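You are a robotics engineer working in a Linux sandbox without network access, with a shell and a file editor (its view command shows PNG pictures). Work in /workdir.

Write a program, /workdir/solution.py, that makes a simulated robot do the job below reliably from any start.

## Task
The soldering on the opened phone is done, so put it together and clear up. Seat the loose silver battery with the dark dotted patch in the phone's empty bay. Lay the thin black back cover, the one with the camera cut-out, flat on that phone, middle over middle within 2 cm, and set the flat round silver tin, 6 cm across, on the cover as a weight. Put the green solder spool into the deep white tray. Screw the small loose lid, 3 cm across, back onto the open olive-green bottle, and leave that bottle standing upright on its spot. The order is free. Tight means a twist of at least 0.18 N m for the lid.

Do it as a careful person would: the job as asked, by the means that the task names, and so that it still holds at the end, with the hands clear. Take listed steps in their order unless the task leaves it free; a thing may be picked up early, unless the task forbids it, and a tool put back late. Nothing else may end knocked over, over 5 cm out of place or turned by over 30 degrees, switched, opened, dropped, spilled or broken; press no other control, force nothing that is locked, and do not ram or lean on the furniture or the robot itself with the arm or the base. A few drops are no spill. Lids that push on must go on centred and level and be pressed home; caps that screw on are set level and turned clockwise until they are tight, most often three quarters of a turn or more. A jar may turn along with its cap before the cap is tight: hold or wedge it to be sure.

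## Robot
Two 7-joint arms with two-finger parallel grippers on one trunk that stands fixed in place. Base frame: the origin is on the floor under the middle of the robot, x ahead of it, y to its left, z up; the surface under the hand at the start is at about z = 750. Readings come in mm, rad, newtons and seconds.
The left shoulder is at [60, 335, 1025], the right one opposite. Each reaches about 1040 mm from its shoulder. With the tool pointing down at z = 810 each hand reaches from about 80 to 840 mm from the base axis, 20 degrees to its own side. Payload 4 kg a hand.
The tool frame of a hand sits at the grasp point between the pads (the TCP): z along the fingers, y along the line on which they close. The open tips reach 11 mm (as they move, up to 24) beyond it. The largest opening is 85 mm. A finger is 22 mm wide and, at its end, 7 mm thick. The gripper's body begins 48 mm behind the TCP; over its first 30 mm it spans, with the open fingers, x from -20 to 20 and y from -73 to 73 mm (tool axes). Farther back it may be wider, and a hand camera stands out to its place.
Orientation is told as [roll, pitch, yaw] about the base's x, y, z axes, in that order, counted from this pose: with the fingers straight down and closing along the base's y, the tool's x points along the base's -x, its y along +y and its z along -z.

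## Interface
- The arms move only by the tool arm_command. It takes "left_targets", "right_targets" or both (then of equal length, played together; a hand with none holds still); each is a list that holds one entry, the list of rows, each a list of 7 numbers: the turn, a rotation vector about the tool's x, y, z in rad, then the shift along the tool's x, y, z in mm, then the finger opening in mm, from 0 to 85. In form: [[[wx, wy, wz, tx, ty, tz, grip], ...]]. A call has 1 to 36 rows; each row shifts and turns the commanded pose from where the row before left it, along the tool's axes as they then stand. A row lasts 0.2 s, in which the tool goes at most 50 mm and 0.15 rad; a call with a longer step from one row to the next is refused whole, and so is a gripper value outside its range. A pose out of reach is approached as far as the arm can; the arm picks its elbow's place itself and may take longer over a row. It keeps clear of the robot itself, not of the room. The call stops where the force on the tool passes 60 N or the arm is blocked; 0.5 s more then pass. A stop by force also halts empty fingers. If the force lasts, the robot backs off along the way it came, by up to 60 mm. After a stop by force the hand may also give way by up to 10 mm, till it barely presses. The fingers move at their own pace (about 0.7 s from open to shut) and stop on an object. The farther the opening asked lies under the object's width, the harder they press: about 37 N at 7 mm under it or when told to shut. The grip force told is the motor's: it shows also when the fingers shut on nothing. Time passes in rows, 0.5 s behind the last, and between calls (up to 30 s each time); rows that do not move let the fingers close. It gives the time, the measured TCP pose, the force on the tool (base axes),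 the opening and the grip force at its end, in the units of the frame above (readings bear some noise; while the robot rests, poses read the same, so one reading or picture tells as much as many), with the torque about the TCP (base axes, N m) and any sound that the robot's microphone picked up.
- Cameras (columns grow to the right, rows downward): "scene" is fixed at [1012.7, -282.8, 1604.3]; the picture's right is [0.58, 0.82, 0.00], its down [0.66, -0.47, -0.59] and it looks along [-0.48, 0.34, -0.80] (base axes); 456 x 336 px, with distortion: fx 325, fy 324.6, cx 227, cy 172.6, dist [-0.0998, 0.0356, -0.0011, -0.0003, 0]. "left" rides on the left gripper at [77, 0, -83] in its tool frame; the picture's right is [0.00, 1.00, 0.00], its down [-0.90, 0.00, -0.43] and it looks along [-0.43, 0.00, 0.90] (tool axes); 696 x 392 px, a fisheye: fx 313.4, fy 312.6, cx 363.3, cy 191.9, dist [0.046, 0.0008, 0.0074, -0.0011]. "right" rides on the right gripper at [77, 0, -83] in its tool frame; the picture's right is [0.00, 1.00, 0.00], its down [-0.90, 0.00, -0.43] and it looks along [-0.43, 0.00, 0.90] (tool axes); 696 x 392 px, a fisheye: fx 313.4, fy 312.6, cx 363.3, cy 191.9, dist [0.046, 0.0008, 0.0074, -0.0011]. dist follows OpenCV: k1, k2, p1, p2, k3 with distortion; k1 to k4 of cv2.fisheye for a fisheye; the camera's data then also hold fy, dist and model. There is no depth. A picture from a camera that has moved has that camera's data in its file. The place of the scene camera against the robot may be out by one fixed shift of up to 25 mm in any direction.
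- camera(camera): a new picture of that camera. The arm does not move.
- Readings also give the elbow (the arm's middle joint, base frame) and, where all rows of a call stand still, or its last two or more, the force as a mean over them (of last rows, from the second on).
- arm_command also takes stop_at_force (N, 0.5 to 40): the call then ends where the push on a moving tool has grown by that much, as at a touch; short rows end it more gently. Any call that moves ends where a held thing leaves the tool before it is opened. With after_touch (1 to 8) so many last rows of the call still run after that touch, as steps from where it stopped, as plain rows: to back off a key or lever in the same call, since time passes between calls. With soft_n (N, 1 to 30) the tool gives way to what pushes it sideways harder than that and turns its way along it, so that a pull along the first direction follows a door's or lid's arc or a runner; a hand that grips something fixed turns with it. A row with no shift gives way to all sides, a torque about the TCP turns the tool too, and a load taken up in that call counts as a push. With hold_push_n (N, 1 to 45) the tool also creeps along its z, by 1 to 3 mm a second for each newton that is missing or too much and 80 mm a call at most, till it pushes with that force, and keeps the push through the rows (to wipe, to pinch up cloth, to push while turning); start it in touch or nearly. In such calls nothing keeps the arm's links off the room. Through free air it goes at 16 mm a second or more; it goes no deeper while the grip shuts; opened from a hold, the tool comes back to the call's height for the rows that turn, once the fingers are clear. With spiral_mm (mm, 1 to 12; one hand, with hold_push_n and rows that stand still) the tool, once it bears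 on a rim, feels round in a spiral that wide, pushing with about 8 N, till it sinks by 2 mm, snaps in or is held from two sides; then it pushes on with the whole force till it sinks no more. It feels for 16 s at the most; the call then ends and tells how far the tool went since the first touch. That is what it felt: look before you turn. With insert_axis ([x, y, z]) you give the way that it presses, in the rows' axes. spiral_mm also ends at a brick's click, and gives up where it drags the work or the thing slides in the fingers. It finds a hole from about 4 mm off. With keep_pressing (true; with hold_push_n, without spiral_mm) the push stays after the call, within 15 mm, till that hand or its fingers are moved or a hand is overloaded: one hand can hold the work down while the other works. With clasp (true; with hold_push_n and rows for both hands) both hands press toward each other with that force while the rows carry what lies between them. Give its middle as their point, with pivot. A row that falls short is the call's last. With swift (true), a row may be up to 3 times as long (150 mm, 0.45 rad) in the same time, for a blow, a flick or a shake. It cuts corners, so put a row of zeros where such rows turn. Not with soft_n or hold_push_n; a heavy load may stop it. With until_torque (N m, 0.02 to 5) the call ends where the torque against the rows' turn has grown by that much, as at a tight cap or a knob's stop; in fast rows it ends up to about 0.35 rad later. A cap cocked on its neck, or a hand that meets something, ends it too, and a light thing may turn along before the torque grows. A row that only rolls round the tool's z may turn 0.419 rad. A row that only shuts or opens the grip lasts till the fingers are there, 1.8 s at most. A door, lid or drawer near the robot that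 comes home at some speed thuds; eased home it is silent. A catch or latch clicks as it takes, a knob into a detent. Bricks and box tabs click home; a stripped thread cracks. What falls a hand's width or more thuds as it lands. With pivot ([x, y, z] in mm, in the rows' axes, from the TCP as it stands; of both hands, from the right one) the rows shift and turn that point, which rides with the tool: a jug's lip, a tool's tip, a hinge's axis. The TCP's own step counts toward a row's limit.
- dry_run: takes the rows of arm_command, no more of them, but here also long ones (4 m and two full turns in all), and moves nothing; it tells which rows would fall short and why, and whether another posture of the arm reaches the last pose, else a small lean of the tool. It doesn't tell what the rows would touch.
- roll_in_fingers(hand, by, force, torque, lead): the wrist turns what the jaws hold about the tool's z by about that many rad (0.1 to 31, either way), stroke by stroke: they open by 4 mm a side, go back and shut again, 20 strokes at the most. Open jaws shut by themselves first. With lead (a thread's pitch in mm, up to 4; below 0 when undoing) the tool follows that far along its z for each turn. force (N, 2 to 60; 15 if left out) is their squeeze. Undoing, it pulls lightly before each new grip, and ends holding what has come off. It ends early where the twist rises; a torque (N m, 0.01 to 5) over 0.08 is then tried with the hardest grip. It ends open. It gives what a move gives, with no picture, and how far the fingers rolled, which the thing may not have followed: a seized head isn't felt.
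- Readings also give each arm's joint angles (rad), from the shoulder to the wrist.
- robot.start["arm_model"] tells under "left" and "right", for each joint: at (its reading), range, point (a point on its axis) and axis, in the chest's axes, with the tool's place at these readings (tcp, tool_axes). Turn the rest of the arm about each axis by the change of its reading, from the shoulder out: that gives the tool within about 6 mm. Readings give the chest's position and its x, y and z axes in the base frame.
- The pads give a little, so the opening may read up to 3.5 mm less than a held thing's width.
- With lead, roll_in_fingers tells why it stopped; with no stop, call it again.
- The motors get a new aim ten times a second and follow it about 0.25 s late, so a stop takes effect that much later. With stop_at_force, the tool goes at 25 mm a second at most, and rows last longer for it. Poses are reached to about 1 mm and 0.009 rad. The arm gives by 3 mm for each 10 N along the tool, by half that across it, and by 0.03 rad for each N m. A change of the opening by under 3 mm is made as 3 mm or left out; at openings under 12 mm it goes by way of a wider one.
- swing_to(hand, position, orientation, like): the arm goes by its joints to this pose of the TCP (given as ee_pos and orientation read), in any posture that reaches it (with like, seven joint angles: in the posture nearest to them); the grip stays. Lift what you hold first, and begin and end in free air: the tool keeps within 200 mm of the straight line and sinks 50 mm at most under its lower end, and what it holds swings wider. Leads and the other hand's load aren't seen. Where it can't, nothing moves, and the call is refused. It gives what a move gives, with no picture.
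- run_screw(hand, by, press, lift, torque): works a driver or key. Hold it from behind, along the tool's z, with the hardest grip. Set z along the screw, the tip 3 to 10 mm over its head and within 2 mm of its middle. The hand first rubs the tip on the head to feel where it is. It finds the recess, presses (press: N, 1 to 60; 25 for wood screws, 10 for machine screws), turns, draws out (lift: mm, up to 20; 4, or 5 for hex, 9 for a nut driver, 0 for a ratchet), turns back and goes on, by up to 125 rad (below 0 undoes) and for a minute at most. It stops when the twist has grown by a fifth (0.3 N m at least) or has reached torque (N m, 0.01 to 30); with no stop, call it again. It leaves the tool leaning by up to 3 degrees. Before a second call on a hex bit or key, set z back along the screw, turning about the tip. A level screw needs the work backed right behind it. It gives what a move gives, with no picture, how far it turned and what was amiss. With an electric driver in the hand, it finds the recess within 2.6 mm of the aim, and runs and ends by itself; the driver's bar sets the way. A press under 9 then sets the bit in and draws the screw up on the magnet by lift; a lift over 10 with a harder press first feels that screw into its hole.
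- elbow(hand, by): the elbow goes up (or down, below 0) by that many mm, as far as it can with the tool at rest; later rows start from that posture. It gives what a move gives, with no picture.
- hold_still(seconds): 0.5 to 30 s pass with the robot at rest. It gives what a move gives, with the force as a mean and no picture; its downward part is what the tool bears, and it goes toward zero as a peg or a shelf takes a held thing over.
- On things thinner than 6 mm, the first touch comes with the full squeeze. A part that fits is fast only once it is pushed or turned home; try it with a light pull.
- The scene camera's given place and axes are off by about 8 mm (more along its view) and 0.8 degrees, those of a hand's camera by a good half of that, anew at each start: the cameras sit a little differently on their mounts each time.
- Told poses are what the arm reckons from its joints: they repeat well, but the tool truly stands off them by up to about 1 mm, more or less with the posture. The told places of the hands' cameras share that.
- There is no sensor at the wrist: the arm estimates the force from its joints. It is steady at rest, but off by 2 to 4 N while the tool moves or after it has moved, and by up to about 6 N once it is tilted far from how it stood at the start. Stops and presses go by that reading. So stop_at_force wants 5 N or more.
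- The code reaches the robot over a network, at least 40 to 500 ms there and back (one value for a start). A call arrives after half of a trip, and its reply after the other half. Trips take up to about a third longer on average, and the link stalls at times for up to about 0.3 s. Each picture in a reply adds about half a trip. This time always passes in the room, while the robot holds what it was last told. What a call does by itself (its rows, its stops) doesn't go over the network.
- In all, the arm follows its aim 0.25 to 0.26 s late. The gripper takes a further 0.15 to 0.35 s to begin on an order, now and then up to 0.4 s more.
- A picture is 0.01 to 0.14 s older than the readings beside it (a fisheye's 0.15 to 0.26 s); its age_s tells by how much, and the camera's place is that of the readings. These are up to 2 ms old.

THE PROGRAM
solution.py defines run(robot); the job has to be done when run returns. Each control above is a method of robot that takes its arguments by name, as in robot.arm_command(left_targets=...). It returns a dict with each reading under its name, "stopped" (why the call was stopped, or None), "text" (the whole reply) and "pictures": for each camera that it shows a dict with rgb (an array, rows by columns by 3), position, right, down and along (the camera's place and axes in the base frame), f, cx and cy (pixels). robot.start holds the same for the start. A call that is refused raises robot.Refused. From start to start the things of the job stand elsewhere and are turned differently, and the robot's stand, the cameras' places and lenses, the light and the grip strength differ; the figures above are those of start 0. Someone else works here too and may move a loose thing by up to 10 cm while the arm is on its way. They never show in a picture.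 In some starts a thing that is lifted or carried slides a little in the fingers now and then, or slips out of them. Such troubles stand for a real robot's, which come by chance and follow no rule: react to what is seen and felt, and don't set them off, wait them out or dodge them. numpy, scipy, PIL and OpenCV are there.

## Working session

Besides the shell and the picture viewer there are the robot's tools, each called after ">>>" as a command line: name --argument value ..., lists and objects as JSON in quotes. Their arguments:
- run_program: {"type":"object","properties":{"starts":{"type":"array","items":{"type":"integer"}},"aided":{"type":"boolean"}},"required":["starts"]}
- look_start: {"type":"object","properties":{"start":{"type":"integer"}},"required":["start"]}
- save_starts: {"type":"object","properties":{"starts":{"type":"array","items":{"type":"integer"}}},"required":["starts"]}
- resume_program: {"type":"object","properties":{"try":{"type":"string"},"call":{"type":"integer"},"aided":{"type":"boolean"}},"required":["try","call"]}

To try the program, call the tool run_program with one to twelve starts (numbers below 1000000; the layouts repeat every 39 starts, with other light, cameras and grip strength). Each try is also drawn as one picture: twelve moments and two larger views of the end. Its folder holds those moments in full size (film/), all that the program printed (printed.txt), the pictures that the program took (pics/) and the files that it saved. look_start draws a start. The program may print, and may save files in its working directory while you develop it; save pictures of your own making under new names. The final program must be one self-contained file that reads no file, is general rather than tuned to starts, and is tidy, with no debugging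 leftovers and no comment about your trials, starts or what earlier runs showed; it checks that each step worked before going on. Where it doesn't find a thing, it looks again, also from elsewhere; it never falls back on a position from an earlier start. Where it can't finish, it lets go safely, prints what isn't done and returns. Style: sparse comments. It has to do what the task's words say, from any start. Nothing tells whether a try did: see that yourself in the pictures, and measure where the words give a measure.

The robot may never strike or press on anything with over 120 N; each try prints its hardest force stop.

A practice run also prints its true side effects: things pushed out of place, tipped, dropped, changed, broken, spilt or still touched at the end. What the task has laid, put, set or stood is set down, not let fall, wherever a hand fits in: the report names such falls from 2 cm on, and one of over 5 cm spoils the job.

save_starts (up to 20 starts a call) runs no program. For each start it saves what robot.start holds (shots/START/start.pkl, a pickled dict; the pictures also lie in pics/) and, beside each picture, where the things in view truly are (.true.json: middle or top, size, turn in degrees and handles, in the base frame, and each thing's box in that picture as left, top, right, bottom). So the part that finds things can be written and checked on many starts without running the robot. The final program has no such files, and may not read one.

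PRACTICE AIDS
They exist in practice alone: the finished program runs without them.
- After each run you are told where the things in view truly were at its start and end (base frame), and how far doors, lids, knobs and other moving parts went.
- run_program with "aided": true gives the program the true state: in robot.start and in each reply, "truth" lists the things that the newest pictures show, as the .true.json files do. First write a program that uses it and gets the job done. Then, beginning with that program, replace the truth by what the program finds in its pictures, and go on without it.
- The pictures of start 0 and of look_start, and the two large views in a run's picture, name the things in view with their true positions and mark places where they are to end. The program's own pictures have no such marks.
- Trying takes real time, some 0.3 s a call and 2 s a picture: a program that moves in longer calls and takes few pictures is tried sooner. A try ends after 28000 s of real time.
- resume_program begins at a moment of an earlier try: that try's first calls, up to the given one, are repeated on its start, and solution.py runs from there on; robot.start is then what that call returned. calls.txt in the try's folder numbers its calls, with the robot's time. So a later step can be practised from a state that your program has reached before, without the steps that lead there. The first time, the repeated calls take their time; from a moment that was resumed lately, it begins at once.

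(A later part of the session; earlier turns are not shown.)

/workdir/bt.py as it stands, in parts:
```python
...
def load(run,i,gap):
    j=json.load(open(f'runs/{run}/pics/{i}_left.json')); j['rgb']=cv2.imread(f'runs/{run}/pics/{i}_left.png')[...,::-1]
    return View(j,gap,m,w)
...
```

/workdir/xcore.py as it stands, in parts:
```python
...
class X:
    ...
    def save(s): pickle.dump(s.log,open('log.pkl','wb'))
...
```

```bash
cd /workdir && sed -n 600,1075p solution.py
```

```text
# Half the turn of a stroke on the lid; within it the left hand stays clear of the right one's camera.
SWEEP = rad(46)


def viewpoint(xy, heading, tilt, distance):
    axes = frame(heading, tilt)
    return at(xy, TABLE) - axes @ (np.array([-0.33, 0, 0.944]) * distance + CAMERA)


def overreach(point, heading, tilt):
    """How awkward a pose is for the left arm; over 100 it is at or past the arm's limits."""
    stretch = np.linalg.norm(point - frame(heading, tilt)[:, 2] * WRIST - SHOULDER["left"])
    spin = np.degrees(abs(wrap(heading - bearing(point))))
    return 5 * max(stretch - 700, 310 - stretch, 0) + 10 * max(spin - 152, 0)


def hand_balls(point, heading, tilt, gap):
    """Centres and radii of balls that wrap the hand."""
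    balls = [(0, 0, -90, 52), (0, 0, -135, 50), (81, 0, -93, 20)]
    for side in (-1, 1):
        balls += [(0, side * (gap / 2 + 3), 6, 12), (0, side * (gap / 2 + 8), -22, 17), (0, side * 50, -58, 24)]
    balls = np.array(balls)
    return point + balls[:, :3] @ frame(heading, tilt).T, balls[:, 3]


def workable(xy):
    """Whether both hands reach a bottle there well."""
    reach = np.linalg.norm(xy[..., :2] - SHOULDER["left"][:2], axis=-1)
    return (reach > 470) & (reach < 680) & (xy[..., 1] > 140) & (xy[..., 1] < 300)


def blank(views, shape, find):
    for view in views:
        view.hide(raised(find.xy + ring(shape.radius + 4)[:, :2], find.z))


def aligned(thing, xy, yaw, shift, turn):
    return apart(thing.xy, xy) < shift and abs(wrap(thing.yaw - yaw)) < turn


class Job:
    def __init__(self, robot):
        self.robot = robot
        readings = dict(robot.start)
        self.left, self.right = Arm(robot, "left", readings), Arm(robot, "right", readings)
        self.mount, self.white = np.zeros(6), np.ones(3)
        self.shots, self.overview, self.before_lid = [], [], []
        self.known, self.homes, self.misses = {}, {}, collections.defaultdict(list)
        self.hold = self.rim = None
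        self.bottle, self.turned, self.lid_misfits = BOTTLE, 0.0, False

    # Looking

    def snap(self, keep=False):
        shot = self.robot.camera(camera="left")["pictures"]["left"], self.left.gap
        if keep:
            self.shots.append(shot)
        return View(*shot, self.mount, self.white)

    def recalibrate(self):
        self.mount = calibrate([View(*shot) for shot in self.shots])
        return [View(*shot, self.mount, self.white) for shot in self.shots]

    def survey(self, offset=0.0):
        views = []
        for xy, heading, tilt, distance in SURVEY:
            heading, tilt = rad(heading + offset), rad(tilt)
            self.fly(viewpoint(xy, heading, tilt, distance), heading, tilt, 85)
            views.append(self.snap(keep=not self.overview))
        return views

    def prepare(self):
        self.right.go(self.right.pos + [0, 60, 20], grip=30)
        self.park_right()
        xy, heading, tilt, distance = SURVEY[0]
        self.left.swing(viewpoint(xy, rad(heading), rad(tilt), distance) + 60 * UP, rad(heading), rad(tilt))
        table = [view.sample(grid((860, 120), (90, 200), 5, TABLE)) for view in self.survey()]
        self.white = np.median(np.concatenate([colours[seen] for colours, seen in table]), axis=0)
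        self.overview = self.recalibrate()
        for shape in (BOTTLE, TRAY, SPOOL, PHONE, BATTERY, COVER, TIN, LID):
            self.note(shape, locate(shape, self.overview))
        if "lid" in self.known and self.lookalike(self.known["lid"]):
            del self.known["lid"]

    def note(self, shape, find, strictness=1.0):
        """Keep and give a find that is good enough."""
        if find.score < strictness * shape.enough:
            return None
        self.known[shape.name] = find
        return find

    def confirm(self, shape, view, expected, half=14):
        """The thing's pose if the view shows it close to the expected one."""
        find = locate(shape, [view.levelled(expected)], expected.xy, (half, half), expected.z)
        return self.note(shape, find._replace(lean=expected.lean), 0.85)

    def look_round(self, xy):
        views = []
        for side in (-1, 1):
            heading, point = bearing(xy) - 0.5 * side, xy + 65 * side * unit(bearing(xy) + np.pi / 2)
            tilt = min(rad(np.arange(5, 65, 5)),
                       key=lambda t: overreach(viewpoint(point, heading, t, 280), heading, t) + 20 * abs(t - 0.35))
            self.fly(viewpoint(point, heading, tilt, 280), heading, tilt, 85)
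            views.append(self.snap())
        return views

    def where(self, shape):
        """The thing's last known pose; if there is none, it is looked for anew."""
        return self.known.get(shape.name) or self.search(shape)

    def lookalike(self, lid):
        """Whether a find for the lid is the cover's camera ring, or something that was there before the lid got lost."""
        cover, home = self.known.get("cover"), self.homes.get("lid")
        if cover and apart(lid.xy, spread(LENSES, cover.xy, cover.yaw)[0]) < 14:
            return True
        earlier = locate(LID._replace(looks=lambda look: [1.0]), self.overview, lid.xy, (4, 4), lid.z)
        return home and apart(lid.xy, home.xy) > 30 and earlier.score > 0.6 * lid.score

    def best_find(self, shape, views, area):
        if shape.name in ("phone", "tray", "bottle"):
            return locate(shape, views, *area)
        for _ in range(4):
            finds = [locate(shape, views, *area, z=TABLE + shape.height + rise) for rise in (1, 9, 17)]
            find = max((settle(shape, views, find) for find in finds), key=lambda find: find.score)
            if shape is not LID or not self.lookalike(find):
                return find
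            blank(views, shape, find)
        return find._replace(score=0.0)

    def search(self, shape, near=None):
        """Look for a thing that may lie anywhere, also on others: first round `near`, then all over.

        Places that have twice been cause for doubt count only in the last look."""
        forms = (BOTTLE, CAPPED) if shape is self.bottle and "lid" in self.homes else (shape,)
        doubts = [miss.thing for miss in self.misses[shape.name] if miss.doubt]
        decoys = [a for a, b in itertools.combinations(doubts, 2) if apart(a.xy, b.xy) < 20]
        self.known.pop(shape.name, None)
        for offset in (20, -20) if near is None else (0, 20, -20):
            views, area = (self.survey(offset), ()) if offset else (self.look_round(near), (near, (170, 170)))
            for decoy in decoys if offset >= 0 else []:
                blank(views, shape, decoy)
            find, form = max(((self.best_find(form, views, area), form) for form in forms), key=lambda pair: pair[0].score)
            if not self.note(form, find, 0.92 if offset else 1.0):
                if shape is self.bottle and self.note(FALLEN, locate(FALLEN, views, *area), 0.92):
                    raise Trouble("the bottle has fallen over")
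                continue
            if form is not shape:
                self.bottle = form
                raise Trouble(f"the bottle turns out to be {'open' if form is BOTTLE else 'capped'}")
            return find
        raise Missing(f"the {shape.name} was not found")

    def visit(self, shape, pose_for, gap, keep=False):
        """Bring the open hand over the thing, following it if it has been moved."""
        thing = self.where(shape)
        for _ in range(4):
            (point, heading, tilt), seen = pose_for(thing), None
            with contextlib.suppress(Trouble, self.robot.Refused):
                self.fly(point - 70 * frame(heading, tilt)[:, 2], heading, tilt, gap)
                seen = self.confirm(shape, self.snap(keep), thing)
            turn = wrap(seen.yaw - thing.yaw) if seen and shape.period else 0.0
            if seen and abs(turn) < 0.2:
                return seen, wrap(heading + turn), tilt
            if not seen:
                self.misses[shape.name].append(Miss(thing, heading, True))
            thing = seen or self.search(shape, thing.xy)
        raise Trouble(f"the {shape.name} could not be made out from close by")

    # Choosing poses and ways

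    def posts(self, but):
        """Upright cylinders (x, y, radius, top) that the hand has to keep off."""
        posts = [(0, 0, 0, 0)]
        if "bottle" in self.known and but.name != "bottle":
            posts += [(*self.known["bottle"].xy, 26, TABLE + 66), (*self.known["bottle"].xy, 16, TABLE + 88)]
        if "tray" in self.known:
            tray = self.known["tray"]
            posts += [(*xy, 3, tray.z) for xy in spread(TRAY.edges[::3], tray.xy, tray.yaw)]
        return np.array(posts)

    def strain(self, shape, point, heading, tilt, bottom=np.inf):
        """The cost of a pose: reach, and nearness of the hand and of a load with its underside at `bottom`."""
        posts = self.posts(shape)
        centres, radii = hand_balls(point, heading, tilt, GRASPS[shape.name].wide)
        level = np.maximum(np.linalg.norm(centres[:, None, :2] - posts[:, :2], axis=2) - posts[:, 2], 0)
        room = (np.hypot(level, np.maximum(centres[:, 2:] - posts[:, 3], 0)) - radii[:, None]).min()
        for x, y, radius, _ in posts[posts[:, 3] > bottom - min(shape.height, 25)]:
            room = min(room, apart(point, (x, y)) - radius - shape.radius - 8)
        return overreach(point, heading, tilt) + 8 * max(14 - room, 0)

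    def clutter(self, shape, xy, headings):
        """For each heading, how unlike the free ground the places of the fingers look."""
        wide = GRASPS[shape.name].wide
        around = band(wide / 2 + 2, wide / 2 + 24)
        points = raised(around + xy, TABLE + 4)
        odd = np.ones(len(points))
        for view in best_views(self.overview, at(xy, TABLE), wide)[:2]:
            colours, seen = view.sample(points[None])
            change = np.sqrt(colours[0]) - np.median(np.sqrt(colours[0]), axis=0)
            odd = np.minimum(odd, np.where(seen[0], 0.5 * abs(change.mean(axis=1)) + 2 * np.ptp(change, axis=1), 1))
        weights = np.sin(np.arctan2(around[:, 1], around[:, 0]) - np.array(headings)[:, None]) ** 10
        return 300 * (weights @ odd) / weights.sum(axis=1)

    def misses_at(self, shape, xy):
        """The headings with which the thing was missed about there."""
        return [miss.heading for miss in self.misses[shape.name] if apart(miss.thing.xy, xy) < 20]

    def free_heading(self, shape, point, tilt, picking=False):
        """Cost and heading of the best way to face a round thing."""
        headings = bearing(point) + rad(np.arange(-130, 131, 10))
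        costs = np.array([self.strain(shape, point, h, tilt) + 12 * abs(h - bearing(point)) for h in headings])
        if picking:
            costs += self.clutter(shape, point[:2], headings)
            for heading in self.misses_at(shape, point):
                costs += 80 * np.cos(headings - heading) ** 8
        return costs.min(), headings[costs.argmin()]

    def grasp_pose(self, shape, thing, goal):
        """The pose for taking the thing that also allows setting it down at `goal`."""
        grasp, options = GRASPS[shape.name], []
        for tilt in rad(np.arange(grasp.tilt, 71, 4)):
            rise = grasp.spare + tip_depth(grasp.width, tilt) - shape.height
            here, there = at(thing.xy, thing.z + rise), at(goal.xy, goal.z + rise)
            if shape.period:
                for heading, signed in itertools.product((thing.yaw, thing.yaw + np.pi), (tilt, -tilt)):
                    end = heading + goal.yaw - thing.yaw
                    cost = self.strain(shape, here, heading, signed) + self.strain(shape, there, end, signed)
                    turn = abs(wrap(heading - bearing(here)) - wrap(end - bearing(there)))
                    options.append((cost + 3 * turn + 300 * tilt, here, heading, signed))
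            else:
                cost, heading = self.free_heading(shape, here, tilt, picking=True)
                options.append((cost + self.free_heading(shape, there, tilt)[0] + 100 * tilt, here, heading, tilt))
        return min(options, key=lambda option: option[0])[1:]

    def heading_for(self, goal):
        """The heading with which to set the load down at `goal`."""
        if self.hold.shape.period:
            return goal.yaw - self.hold.yaw
        return self.free_heading(self.hold.shape, at(goal.xy, goal.z + self.hold.depth), self.hold.tilt)[1]

    def route(self, goal, heading, bottom):
        """Points to carry the load through: straight, round the bottle or over it; the bottle keeps to bare table."""
        arm, shape = self.left, self.hold.shape
        routes = [[goal], [at(arm.pos, goal[2] + 60), goal + 60 * UP, goal]]
        if "bottle" in self.known:
            for radius, angle in itertools.product((110, 150), rad(np.arange(0, 360, 15))):
                via = self.known["bottle"].xy + radius * unit(angle)
                if via[0] < max(arm.pos[0], goal[0]):
                    routes.append([at(via, goal[2]), goal])
        untidy = untidiness(self.overview, 45) if shape is self.bottle else lambda places: 0 * places[:, 0]

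        def cost(points):
            poses = list(arm.poses(points, 20, heading))
            worst = max(self.strain(shape, point, *angles[:2], bottom + point[2] - goal[2]) for point, angles in poses)
            length = np.linalg.norm(np.diff([arm.pos, *points], axis=0), axis=1).sum()
            return worst + length * (0.3 + 3 * untidy(np.array([point for point, _ in poses])).mean())

        return min(routes, key=cost)

    # Moving

    def park_right(self):
        self.right.swing([730, -190, 1240], rad(12), rad(62))

    def fly(self, point, heading, tilt, gap):
        """Take the empty left hand to a pose, above everything on the table."""
        arm = self.left
        if apart(arm.pos, point) > 30 or abs(wrap(heading - arm.heading)) + abs(tilt - arm.tilt) > 0.3:
            if arm.pos[2] < HIGH - 10:
                arm.go(at(arm.pos, HIGH))
            above = at(point, max(point[2], HIGH))
            if not arm.twisted:
                with contextlib.suppress(Trouble):
                    arm.go(above, angles=(heading, tilt), grip=gap)
            if arm.twisted or np.linalg.norm(arm.pos - above) > 10:
                with contextlib.suppress(Trouble):
                    arm.go(at(arm.pos, max(arm.pos[2], HIGH + 40)))
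                arm.swing(above + 40 * UP, heading, tilt)
        arm.go(point, angles=(heading, tilt), grip=gap, pause=True)

    def holding(self):
        return self.hold is not None and self.left.spans(GRASPS[self.hold.shape.name].width)

    def check_hold(self):
        if not self.holding():
            raise Trouble(f"the {self.hold.shape.name} is not in the fingers")

    def close_in(self, arm, point, angles):
        """Bring open fingers round the bottle in short, watched steps: it tips easily."""
        top = self.known["bottle"]
        for back in (46, 23, 0):
            seen = self.confirm(self.bottle, self.snap(), top)
            if not seen or apart(seen.xy, top.xy) > 7:
                raise Trouble("the bottle has been moved")
            arm.go(point - back * frame(*angles)[:, 2], angles=angles, step=5, stop_at_force=8)

    def grip(self, shape, thing, tilt, top, ahead=0.0):
        """Shut the fingers on a thing whose top is at `top` between them and whose middle lies `ahead` of them."""
        self.left.set_grip(GRASPS[shape.name].shut)
        self.hold = Hold(shape, thing.yaw - self.left.heading, tilt, self.left.pos[2] - top, ahead)
        if self.holding():
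            self.homes.setdefault(shape.name, thing)
            self.misses[shape.name].clear()
        return self.holding()

    def feel_over(self, shape, thing, heading):
        """A flat thing's pose with its height felt: pictures give that only roughly."""
        top = self.probe(thing.xy, thing.z + 2, heading)
        self.draw_back(GRASPS[shape.name].wide)
        return thing._replace(z=top - 11 * np.linalg.norm(thing.lean))

    def pick(self, shape, goal):
        """Take a thing that is to go to `goal`; for a low one the fingers first feel for the ground.

        A flat thing is tried in turn at its middle and at its higher end, and with the hand rolled either way."""
        arm, grasp, slack = self.left, GRASPS[shape.name], 2.5
        thing, heading, tilt = self.visit(shape, lambda seen: self.grasp_pose(shape, seen, goal), grasp.wide)
        missed = len(self.misses_at(shape, thing.xy)) if shape.period else 0
        if missed or (shape.period and shape.name in self.homes):
            thing, slack = self.feel_over(shape, thing, heading), 0.5
        slant, slope = thing.lean @ unit(heading), thing.lean @ unit(heading - np.pi / 2)
        angles = heading, tilt + slope, slant * (abs(slant) > 0.1) + np.copysign(0.07, slant) * (0, 1, -1)[missed % 3]
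        out = np.copysign(shape.edges[:, 0].max() - 22, slope) * ((missed + (abs(slope) > 0.05)) % 2)
        top, rise = thing.z + out * slope, grasp.spare + tip_depth(grasp.width, tilt)
        xy = thing.xy + out * unit(heading) + (rise - shape.height) * tipped(thing.lean)[:2, 2]
        ground, depth = top - shape.height, tip_depth(arm.gap, tilt)
        if shape is self.bottle:
            self.close_in(arm, at(xy, ground + rise), angles)
            self.grip(shape, thing, tilt, top)
            return self.check_hold()
        arm.go(at(xy, top + depth + 30), angles=angles, step=20)
        felt = arm.touch(xy, ground + depth, angles) - depth
        blocked = felt > ground + grasp.limit
        if not blocked:
            # The second grip goes lower, so that a finger slides off any rim that it rests on.
            for level in sorted({max(felt, ground - slack), np.clip(felt, ground - slack - 3.5, ground)}, reverse=True):
                arm.go(at(xy, level + rise), angles=angles)
                if self.grip(shape, thing, tilt, max(top, level + shape.height - slack), -out):
                    return
                arm.set_grip(grasp.wide)
        self.hold = None
        self.draw_back(85)
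        self.misses[shape.name].append(Miss(thing, heading, not shape.period))
        if shape.period and (blocked or missed > 1):
            self.make_room(shape, thing, heading)
        self.search(shape, thing.xy)
        raise Trouble(f"the fingers did not get round the {shape.name}")

    def carry(self, xy, heading):
        arm, grasp = self.left, GRASPS[self.hold.shape.name]
        level = TABLE + grasp.lift + self.hold.shape.height + self.hold.depth
        arm.go(at(arm.pos, level), step=15)
        self.check_hold()
        way = self.route(at(xy, level), heading, TABLE + grasp.lift)
        arm.go(*way, angles=(heading, self.hold.tilt), step=grasp.pace, pause=True)
        self.check_hold()

    def carry_round(self, xy, heading):
        """Carry a small load round the open case under the cover, out of which it could hardly be got back."""
        cover = self.homes.get("cover") or self.known.get("cover")
        near, far = sorted((self.left.pos[:2], xy), key=lambda point: point[0])
        if cover and near[0] < cover.xy[0] - 60 and near[1] < cover.xy[1] + 70 < far[1]:
            self.carry((near[0], cover.xy[1] + 130), heading)
        self.carry(xy, heading)

    def look_past(self):
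        """A view without the load; where that sits in the fingers is noted."""
        arm, (shape, yaw, _, depth, ahead), view = self.left, self.hold, self.snap()
        load = Find(arm.pos[:2] + ahead * unit(arm.heading), arm.heading + yaw, arm.pos[2] - depth)
        if shape.period:
            seen = locate(shape, [view], load.xy, (14, 14), load.z)
            if seen.score > 0.6 and abs(wrap(seen.yaw - load.yaw)) < 0.1:
                load, ahead = seen, (seen.xy - arm.pos[:2]) @ unit(arm.heading)
                self.hold = self.hold._replace(yaw=seen.yaw - arm.heading, ahead=ahead)
        outline = spread(shape.edges[:, :2] + 3 * unit(shape.edges[:, 2]).T, load.xy, load.yaw)
        view.hide(np.vstack([raised(outline, load.z - drop) for drop in (0, shape.height)]))
        return view

    def set_down(self, goal):
        """Lower the load till it rests, open and draw back; gives the height of the tips at the touch."""
        arm, (shape, _, tilt, depth, ahead) = self.left, self.hold
        grasp, heading = GRASPS[shape.name], self.heading_for(goal) if shape.period else arm.heading
        xy = goal.xy - ahead * unit(heading)
        arm.go(at(xy, min(arm.pos[2], goal.z + depth + 30)), angles=(heading, tilt), step=20)
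        level = arm.touch(xy, goal.z + depth, (heading, tilt))
        self.check_hold()
        sure = abs(level - depth - goal.z) < 5
        self.known[shape.name], self.hold = goal._replace(z=level - depth, score=float(sure)), None
        arm.set_grip(min(grasp.width + 8, grasp.wide))
        self.draw_back(grasp.wide)
        return level - tip_depth(grasp.width, tilt)

    def draw_back(self, gap):
        arm = self.left
        arm.go(arm.pos + 14 * UP, arm.pos - 70 * arm.axes[:, 2], step=20)
        arm.go(arm.pos, grip=gap, pause=True)

    def check_place(self, shape, half=14):
        """Where the thing is that the hand has just left; a doubtful height is measured anew."""
        left = self.known[shape.name]
        return left.score and self.confirm(shape, self.snap(), left, half) or self.search(shape, left.xy)

    def probe(self, xy, z, heading):
        """The height of the surface at `xy`, felt with the fingers nearly shut."""
        arm, depth = self.left, tip_depth(20)
        above = at(xy, z + depth + 30)
        arm.go(at(arm.pos, max(arm.pos[2], above[2])), above, angles=(heading, 0.0), grip=20, step=20)
        return arm.touch(xy, z + depth) - depth

    def make_room(self, shape, thing, heading):
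        """Get a flat thing away from the side on which the ground is higher; one that clings is hooked."""
        sides, distance = unit(heading + rad([90, -90])).T, GRASPS[shape.name].width / 2 + 19
        lower = min(sides, key=lambda side: self.probe(thing.xy + distance * side, thing.z, heading))
        top = self.nudge(thing, thing._replace(xy=thing.xy + 21 * lower))
        seen = self.confirm(shape, self.snap(), thing, 30)
        if seen and apart(seen.xy, thing.xy) < 6:
            self.hook(shape, seen._replace(z=top), lower)

    def hook(self, shape, thing, side):
        """Work a flat thing toward one side: a finger behind each end in turn draws it aslant."""
        arm, ground, reach = self.left, thing.z - shape.height, shape.edges[:, 0].max() - 37
        low = ground + tip_depth(85) + 4.4
        ways = itertools.product(thing.yaw + rad([90, -90]), unit(thing.yaw + rad([0, 180])).T)
        heading, way = min(ways, key=lambda w: self.strain(shape, at(thing.xy + 25 * w[1], low), w[0], 0.0, ground))
        self.fly(at(thing.xy, low + 50), heading, 0.0, 85)
        for start, ahead in ((-reach * way - 15 * side, way), ((reach + 30) * way - 8 * side, -way)):
            xy, angles = thing.xy + start, (heading, 0.0, 0.09 * ahead @ unit(heading + np.pi / 2))
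            arm.go(at(arm.pos, low + 30), at(xy, low + 30), angles=angles, step=20)
            level = arm.touch(xy, low, angles) + 1
            if abs(level - low) > 3:
                break
            arm.go(at(xy, level), angles=angles)
            if arm.send(arm.rows([at(xy + 32 * ahead + 16 * side, level)], 3, *angles), stop_at_force=12):
                break
            self.misses[shape.name].clear()
        self.draw_back(85)

    def nudge(self, thing, goal, rub=0):
        """Press on a flat thing and draw it to `goal`, rubbing it round by `rub` there; gives the height of its top."""
        arm, depth = self.left, tip_depth(20)
        heading = min((thing.yaw, thing.yaw + np.pi), key=lambda h: abs(wrap(h - arm.heading)))
        if apart(arm.pos, thing.xy) > 30 or arm.pos[2] > HIGH:
            self.fly(at(thing.xy, thing.z + 70), heading, 0.0, 20)
        level = self.probe(thing.xy, thing.z, heading) + depth - 4
        arm.go(at(thing.xy, level), at(goal.xy, level), angles=(heading + wrap(goal.yaw - thing.yaw),), step=2,
               stop_at_force=40)
        if rub:
            star = [goal.xy + rub * out * unit(goal.yaw + angle) for angle in rad([0, 90, 180, 270]) for out in (1, 0)]
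            arm.go(*[at(xy, level) for xy in star], step=2.1)
        top = self.probe(goal.xy, goal.z - 2, arm.heading)
        self.draw_back(85)
        return top

    def let_go(self):
        """After trouble: put the load back, free both hands and find what was lost."""
        arm, hold = self.left, self.hold
        with contextlib.suppress(Trouble):
            self.release_bottle()
        if self.holding():
            try:
                home = self.homes[hold.shape.name]
                self.carry(home.xy, self.heading_for(home))
                self.set_down(home)
                return
            except Trouble:
                if self.holding():
                    arm.touch(arm.pos, TABLE + hold.shape.height + hold.depth)
        self.hold = None
        arm.set_grip(min(85, max(arm.gap + 10, GRASPS[hold.shape.name].wide if hold else 0)))
        if arm.pos[2] < HIGH:
            self.draw_back(85)
        if hold:
            self.search(hold.shape, arm.pos[:2])

    # The steps
```

```bash
cd /workdir && sed -n 1075,1320p solution.py
```

```text
    def in_tray(self, spool):
        tray = self.where(TRAY)
        return (abs(spread((spool.xy - tray.xy)[None], (0, 0), -tray.yaw)) < (80, 36)).all() and spool.z < tray.z + 6

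    def stow_spool(self):
        tray = self.where(TRAY)
        if self.in_tray(self.where(SPOOL)):
            return
        goal = Find(tray.xy, 0.0, TABLE + 3 + SPOOL.height)
        self.pick(SPOOL, goal)
        for _ in range(3):
            heading = self.heading_for(goal)
            self.carry(goal.xy - 70 * unit(heading), heading)
            view = self.look_past()
            tray = self.confirm(TRAY, view, tray, 120)
            if not tray:
                self.known.pop("tray")
                raise Trouble("the tray is not where it was")
            goal, moved = goal._replace(xy=tray.xy), apart(goal.xy, tray.xy)
            if moved < 15:
                break
        self.carry(goal.xy, heading)
        self.set_down(goal)
        self.check_place(TRAY, 30)
        if not self.in_tray(self.check_place(SPOOL, 25)):
            raise Trouble("the spool does not stand in the tray")

    def inspect_phone(self):
        def pose_for(phone):
            heading = min((phone.yaw, phone.yaw + np.pi), key=lambda h: abs(wrap(h - bearing(phone.xy))))
            return at(phone.xy, phone.z), heading, 0.0

        keep = len(self.shots) <= len(SURVEY)
        phone = self.visit(PHONE, pose_for, 85, keep)[0]
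        return keep and self.confirm(PHONE, self.recalibrate()[-1], phone) or phone

    def lay(self, shape, goal):
        self.pick(shape, goal)
        heading = self.heading_for(goal)
        self.carry_round(goal.xy - self.hold.ahead * unit(heading), heading)
        self.look_past()
        return self.set_down(goal)

    def seat_battery(self):
        phone, top = self.inspect_phone(), np.inf
        bay = Find(phone.xy + BAY * unit(phone.yaw), phone.yaw, phone.z)
        if not aligned(self.where(BATTERY), bay.xy, bay.yaw, 25, 0.3):
            self.rim = np.clip(self.lay(BATTERY, bay._replace(z=phone.z + 4)), phone.z - 1, phone.z + 2)
        elif self.rim is None:
            self.rim = self.probe(phone.xy - 72 * unit(phone.yaw), phone.z, self.left.heading)
            phone = self.inspect_phone()
        for _ in range(5):
            view = self.snap()
            phone = self.confirm(PHONE, view, phone) or self.search(PHONE, phone.xy)
            bay = Find(phone.xy + BAY * unit(phone.yaw), phone.yaw, phone.z)
            battery = self.confirm(BATTERY, view, bay, 30) or self.search(BATTERY, bay.xy)
            if not aligned(battery, bay.xy, bay.yaw, 25, 0.3):
                raise Trouble("the battery is not at the bay")
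            if top < self.rim + 1 and aligned(battery, bay.xy, bay.yaw, 2, 0.04):
                return
            top = self.nudge(battery, bay, rub=4)
        raise Trouble("the battery does not sink into the bay")

    def lay_cover(self):
        phone, cover = self.known["phone"], self.where(COVER)
        goal = Find(phone.xy, phone.yaw, phone.z + COVER.height)
        if not aligned(cover, goal.xy, goal.yaw, 30, 0.5):
            self.lay(COVER, goal)
            cover = self.check_place(COVER, 30)
        for _ in range(3):
            if aligned(cover, goal.xy, goal.yaw, 8, 0.12) or not aligned(cover, goal.xy, goal.yaw, 30, 0.5):
                break
            self.nudge(cover, goal)
            cover = self.check_place(COVER, 30)
        if not aligned(cover, goal.xy, goal.yaw, 14, 0.2):
            raise Trouble("the cover is not squarely on the phone")

    def weigh_cover(self):
        self.lay_cover()
        phone, cover = self.known["phone"], self.known["cover"]
        goal = Find(cover.xy, 0.0, cover.z + TIN.height)
        self.pick(TIN, goal)
        heading = self.heading_for(goal)
        self.carry(goal.xy - 45 * unit(heading), heading)
        cover = self.confirm(COVER, self.look_past(), cover, 30)
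        if not cover or not aligned(cover, phone.xy, phone.yaw, 17, 0.25):
            self.known.pop("cover")
            raise Trouble("the cover has shifted")
        self.carry(goal.xy, heading)
        self.set_down(goal)
        if apart(self.check_place(TIN).xy, goal.xy) > 14:
            raise Trouble("the tin is not on the cover")

    def work_spot(self):
        """The plainest patch of the table that both hands reach well."""
        untidy = untidiness(self.look_round(np.array([630, 220])), 45)
        places = grid((630, 220), (170, 140), 2, TABLE).reshape(-1, 3)
        places = places[workable(places)]
        return places[np.argmin(untidy(places) + 0.0001 * np.linalg.norm(places[:, :2] - (640, 210), axis=1)), :2]

    def move_bottle(self, xy):
        goal = Find(xy, 0.0, self.bottle.top)
        self.pick(self.bottle, goal)
        self.carry(xy, self.heading_for(goal))
        self.set_down(goal)
        if apart(self.check_place(self.bottle).xy, xy) > 12:
            raise Trouble("the bottle does not stand where it was set")

    def stand_bottle_up(self):
        """Grip a fallen bottle across its body, lift it while the hand makes a quarter turn, and set it down."""
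        if FALLEN.name not in self.known:
            return
        arm, xy = self.left, self.known.pop(FALLEN.name).xy
        goal = Find(self.work_spot(), 0.0, self.bottle.top)
        fallen = locate(FALLEN, self.look_round(xy), xy, (110, 110))
        if fallen.score < 0.8 * FALLEN.enough:
            raise Trouble("the fallen bottle could not be made out")
        point, there = at(fallen.xy, fallen.z + 4), at(goal.xy, TABLE + 35)
        poses = [(fallen.yaw + np.pi * (tilt > 0), tilt, tilt - np.copysign(np.pi / 2, tilt))
                 for tilt in rad(np.arange(-55, 56, 10))]
        heading, tilt, upright = min(poses, key=lambda pose: self.strain(self.bottle, point, *pose[:2])
                                     + self.free_heading(self.bottle, there, pose[2])[0])
        self.fly(point - 70 * frame(heading, tilt)[:, 2], heading, tilt, 85)
        arm.send(arm.rows([point], 5, heading, tilt), stop_at_force=10)
        arm.set_grip(GRASPS["bottle"].shut)
        self.hold = Hold(self.bottle, 0.0, upright, there[2] - goal.z, 0.0)
        self.check_hold()
        self.carry(goal.xy, self.heading_for(goal))
        self.set_down(goal)
        self.check_place(self.bottle)

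    def beside_bottle(self, distance=105):
        """A place and heading from which the left hand faces the bottle across the right hand's way."""
        xy = self.known["bottle"].xy
        heading = bearing(xy, "right") - np.pi / 2
        return xy - distance * unit(heading), heading

    def over_bottle(self):
        """The bottle's top as seen from straight above."""
        def pose_for(top):
            xy, heading = self.beside_bottle(55)
            return at(xy, top.z - 20), heading, 0.0

        return self.visit(self.bottle, pose_for, 50)[0]

    def fetch_bottle(self):
        if not (workable(self.where(self.bottle).xy) and workable(self.over_bottle().xy)):
            self.move_bottle(self.work_spot())

    def steady_bottle(self):
        """Take hold of the bottle with the right hand, while the left one watches; gives the bottle's top."""
        left, right, top = self.left, self.right, self.known["bottle"]
        angles = bearing(top.xy, "right"), rad(72)
        axis = frame(*angles)[:, 2]
        point = at(top.xy, TABLE + 52) - 9 * axis
        right.swing(point - 100 * axis + 130 * UP, *angles)
        right.go(point - 70 * axis, angles=angles, grip=85)
        left.go(at(left.aim, HIGH), at(self.beside_bottle(55)[0], HIGH), step=30, pause=True)
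        self.close_in(right, point, angles)
        right.set_grip(30)
        top = self.confirm(self.bottle, self.snap(), top)
        if not top or not right.spans(GRASPS["bottle"].width):
            raise Trouble("the right hand did not get hold of the bottle")
        left.go(at(top.xy, left.aim[2]), angles=(angles[0] + SWEEP,))
        return top

    def release_bottle(self):
        left, right = self.left, self.right
        if right.pos[2] > HIGH + 100:
            return
        if not self.holding():
            left.set_grip(max(left.gap + 4, 50))
        try:
            left.go(at(left.pos, HIGH + 10), step=15)
            left.go(at(self.beside_bottle()[0], HIGH + 10))
        finally:
            right.set_grip(85)
            back = right.aim - 75 * right.axes[:, 2]
            right.go(back, back + 130 * UP, step=25)
            self.park_right()

    def trace_lid(self):
        """Find a lid that has rolled off by what has changed on the table since it was taken."""
        home = self.homes["lid"]
        for xy in sorted(changed_places(self.before_lid, self.survey())[:4], key=lambda xy: apart(xy, home.xy) < 20):
            views, area = self.look_round(xy), (xy, (18, 18))
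            if self.note(LID, self.best_find(LID, views, area)):
                return
            lid = self.note(ON_EDGE, locate(ON_EDGE, views, *area), 0.6)
            if lid and apart(lid.xy, self.where(self.bottle).xy) > 30:
                self.lay_lid_flat(lid, home.xy)
                return

    def lay_lid_flat(self, lid, xy):
        """Take a lid that stands on its edge by its faces, and let it tip over at `xy`."""
        arm, level = self.left, TABLE + 38
        heading = min((lid.yaw, lid.yaw + np.pi), key=lambda h: self.strain(LID, at(lid.xy, level), h, 0.0))
        self.fly(at(lid.xy, level + 70), heading, 0.0, 40)
        lid = self.confirm(ON_EDGE, self.snap(), lid)
        if not lid:
            raise Trouble("the lid could not be made out from close by")
        arm.go(at(lid.xy, level + 35), at(lid.xy, level), angles=(heading,), step=5, stop_at_force=8)
        arm.set_grip(0)
        if not arm.spans(LID.height):
            raise Trouble("the fingers did not get round the lid")
        aslant = bearing(xy), 0.0, rad(32)
        arm.go(at(arm.pos, HIGH), step=20)
        arm.go(at(xy, HIGH), at(xy, level + 25), angles=aslant, step=25)
        arm.touch(xy, level - 2, aslant)
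        arm.set_grip(30)
        arm.go(arm.pos - 60 * arm.axes[:, 2], angles=aslant, step=5)
        self.search(LID, xy)

    def turn_lid_over(self):
        """Pass the lid from hand to hand, which turns it over, and set it down where it first lay."""
        left, right, home, grasp = self.left, self.right, self.homes["lid"], GRASPS["lid"]
        self.pick(LID, home)
        across, reach = np.array([0, 1, 0]), tip_depth(grasp.width) - LID.height / 2
        giving, taking = (rad(-90), rad(90) + self.hold.tilt, rad(15)), rad([90, 90, 75])
        left.go(at(left.pos, HIGH), step=20)
        for _ in range(2):
            left.go([600, 200, 1150], angles=giving, step=20, pause=True)
        middle = left.pos - (LID.height / 2 + self.hold.depth) * across
        right.set_grip(grasp.wide)
        try:
            right.swing(middle - 100 * across, *taking, like=[0.2, 0.8, -0.1, 1.4, -1.7, 1.3, 0.85])
            self.check_hold()
            right.go(middle - reach * across, angles=taking, step=5, pause=True, stop_at_force=8)
            right.set_grip(grasp.shut)
            if not right.spans(grasp.width):
                right.set_grip(grasp.wide)
                raise Trouble("the right hand did not get hold of the lid")
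            left.set_grip(grasp.wide)
            self.hold, self.known["lid"], self.lid_misfits = None, home, False
        finally:
            left.go(left.aim + 150 * across, angles=giving, step=20)
            right.swing(at(home.xy, HIGH + 40), bearing(home.xy, "right"), 0.0)
            if right.spans(grasp.width):
                right.go(at(home.xy, home.z + 45), step=20)
                right.touch(home.xy, home.z + reach - LID.height / 2)
                right.set_grip(grasp.wide)
                right.go(at(home.xy, HIGH + 40), step=25)
            self.park_right()
            left.go(at(left.pos, HIGH + 60), angles=(0.0, 0.0), step=20)
```

```bash
cd /workdir && cat pv.py; sed -n 78,120p runs/062_start181/calls.txt; ls runs/062_start181/film; python - <<'E'
import json
for n in ['080','091','096','104','111','116','124','138','141']:
    d=json.load(open(f'runs/062_start181/pics/{n}_left.json')); print(n,{k:d[k] for k in d if k in('position','along','t','time')})
E
```

```text
import sys,pickle
from ds import *
def run_views(d):
    L=pickle.load(open(f'runs/{d}/log.pkl','rb')); m,w=pickle.load(open(f'runs/{d}/cal.pkl','rb')); rd={}; out={}
    for i,(n,k,r) in enumerate(L):
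        rd={**rd,**{a:b for a,b in r.items() if a.startswith(('left_','right_'))}}
        if n=='camera' and k['camera']=='left':
            v=View(r['pictures']['left'],rd['left_finger_gap'],m,w); v.rd=rd; v.truth=r.get('truth',[]); out[i]=v
    return out
if __name__=='__main__':
    ims=[]
    for a in sys.argv[1:]:
        d,ids=a.split(':'); V=run_views(d)
        for i in ids.split(','): ims.append(u8(V[int(i)].image*200))
    sheet(ims,2,'v/a.png')
78 147.1 s camera
79 148.5 s arm_command
80 152.3 s arm_command
81 153.1 s arm_command
82 154.4 s arm_command
83 155.6 s arm_command
84 157.8 s arm_command
85 157.8 s camera
86 158.9 s arm_command
87 162.2 s arm_command
88 163.8 s arm_command
89 165.2 s arm_command
90 166.3 s arm_command
91 166.4 s camera
92 167.8 s arm_command
93 171.9 s arm_command
94 174.0 s arm_command
95 174.0 s camera
96 175.2 s arm_command
97 179.5 s arm_command
98 180.2 s arm_command
99 181.4 s arm_command
100 182.7 s arm_command
101 188.5 s arm_command
102 188.6 s camera
103 189.7 s arm_command
104 191.0 s arm_command
105 191.8 s arm_command
106 194.6 s arm_command
107 195.3 s arm_command
108 196.9 s arm_command
109 198.1 s arm_command
110 199.4 s arm_command
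111 201.0 s arm_command
112 201.9 s arm_command
113 204.0 s arm_command
114 205.1 s arm_command
115 205.2 s camera
116 207.3 s arm_command
117 208.5 s arm_command
118 208.6 s camera
119 212.7 s arm_command
120 213.8 s arm_command
00_0s.png
01_29s.png
02_65s.png
03_88s.png
04_108s.png
05_140s.png
06_164s.png
07_213s.png
08_250s.png
09_293s.png
10_376s.png
11_441s.png
080 {'position': [473.4, -134.1, 930.4], 'along': [-0.0043, 0.4312, -0.9023]}
091 {'position': [472.9, -133.0, 936.2], 'along': [-0.0001, 0.4304, -0.9027]}
096 {'position': [604.9, -24.6, 930.6], 'along': [-0.0396, 0.4286, -0.9026]}
104 {'position': [472.2, -114.1, 891.9], 'along': [-0.0116, 0.4311, -0.9022]}
111 {'position': [474.1, -114.2, 927.3], 'along': [-0.0132, 0.4333, -0.9012]}
116 {'position': [920.7, 290.0, 935.9], 'along': [0.2433, -0.0108, -0.9699]}
124 {'position': [441.7, -12.4, 938.1], 'along': [0.1862, -0.1687, -0.9679]}
138 {'position': [425.2, -84.2, 1030.2], 'along': [-0.1038, 0.0234, -0.9943]}
141 {'position': [513.6, 15.1, 1029.9], 'along': [-0.0351, 0.0905, -0.9953]}
```

```bash
cd /workdir && python - <<'E'
from PIL import Image
import numpy as np
ids=['096','111','116','124','138','141','145','148']
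ims=[Image.open(f'runs/062_start181/pics/{n}_left.png').convert('RGB') for n in ids]
W,H=ims[0].size
s=Image.new('RGB',(2*W,4*H))
for i,im in enumerate(ims): s.paste(im,((i%2)*W,(i//2)*H))
s.save('v/a.png')
a=[Image.open(f'runs/062_start181/film/{n}').convert('RGB') for n in ['06_164s.png','07_213s.png']]
print(a[0].size)
s=Image.new('RGB',(2*a[0].size[0]*2,a[0].size[1]*2))
for i,im in enumerate(a): s.paste(im.resize((im.size[0]*2,im.size[1]*2)),(i*im.size[0]*2,0))
s.save('v/b.png')
E
```

```text
(640, 400)
```

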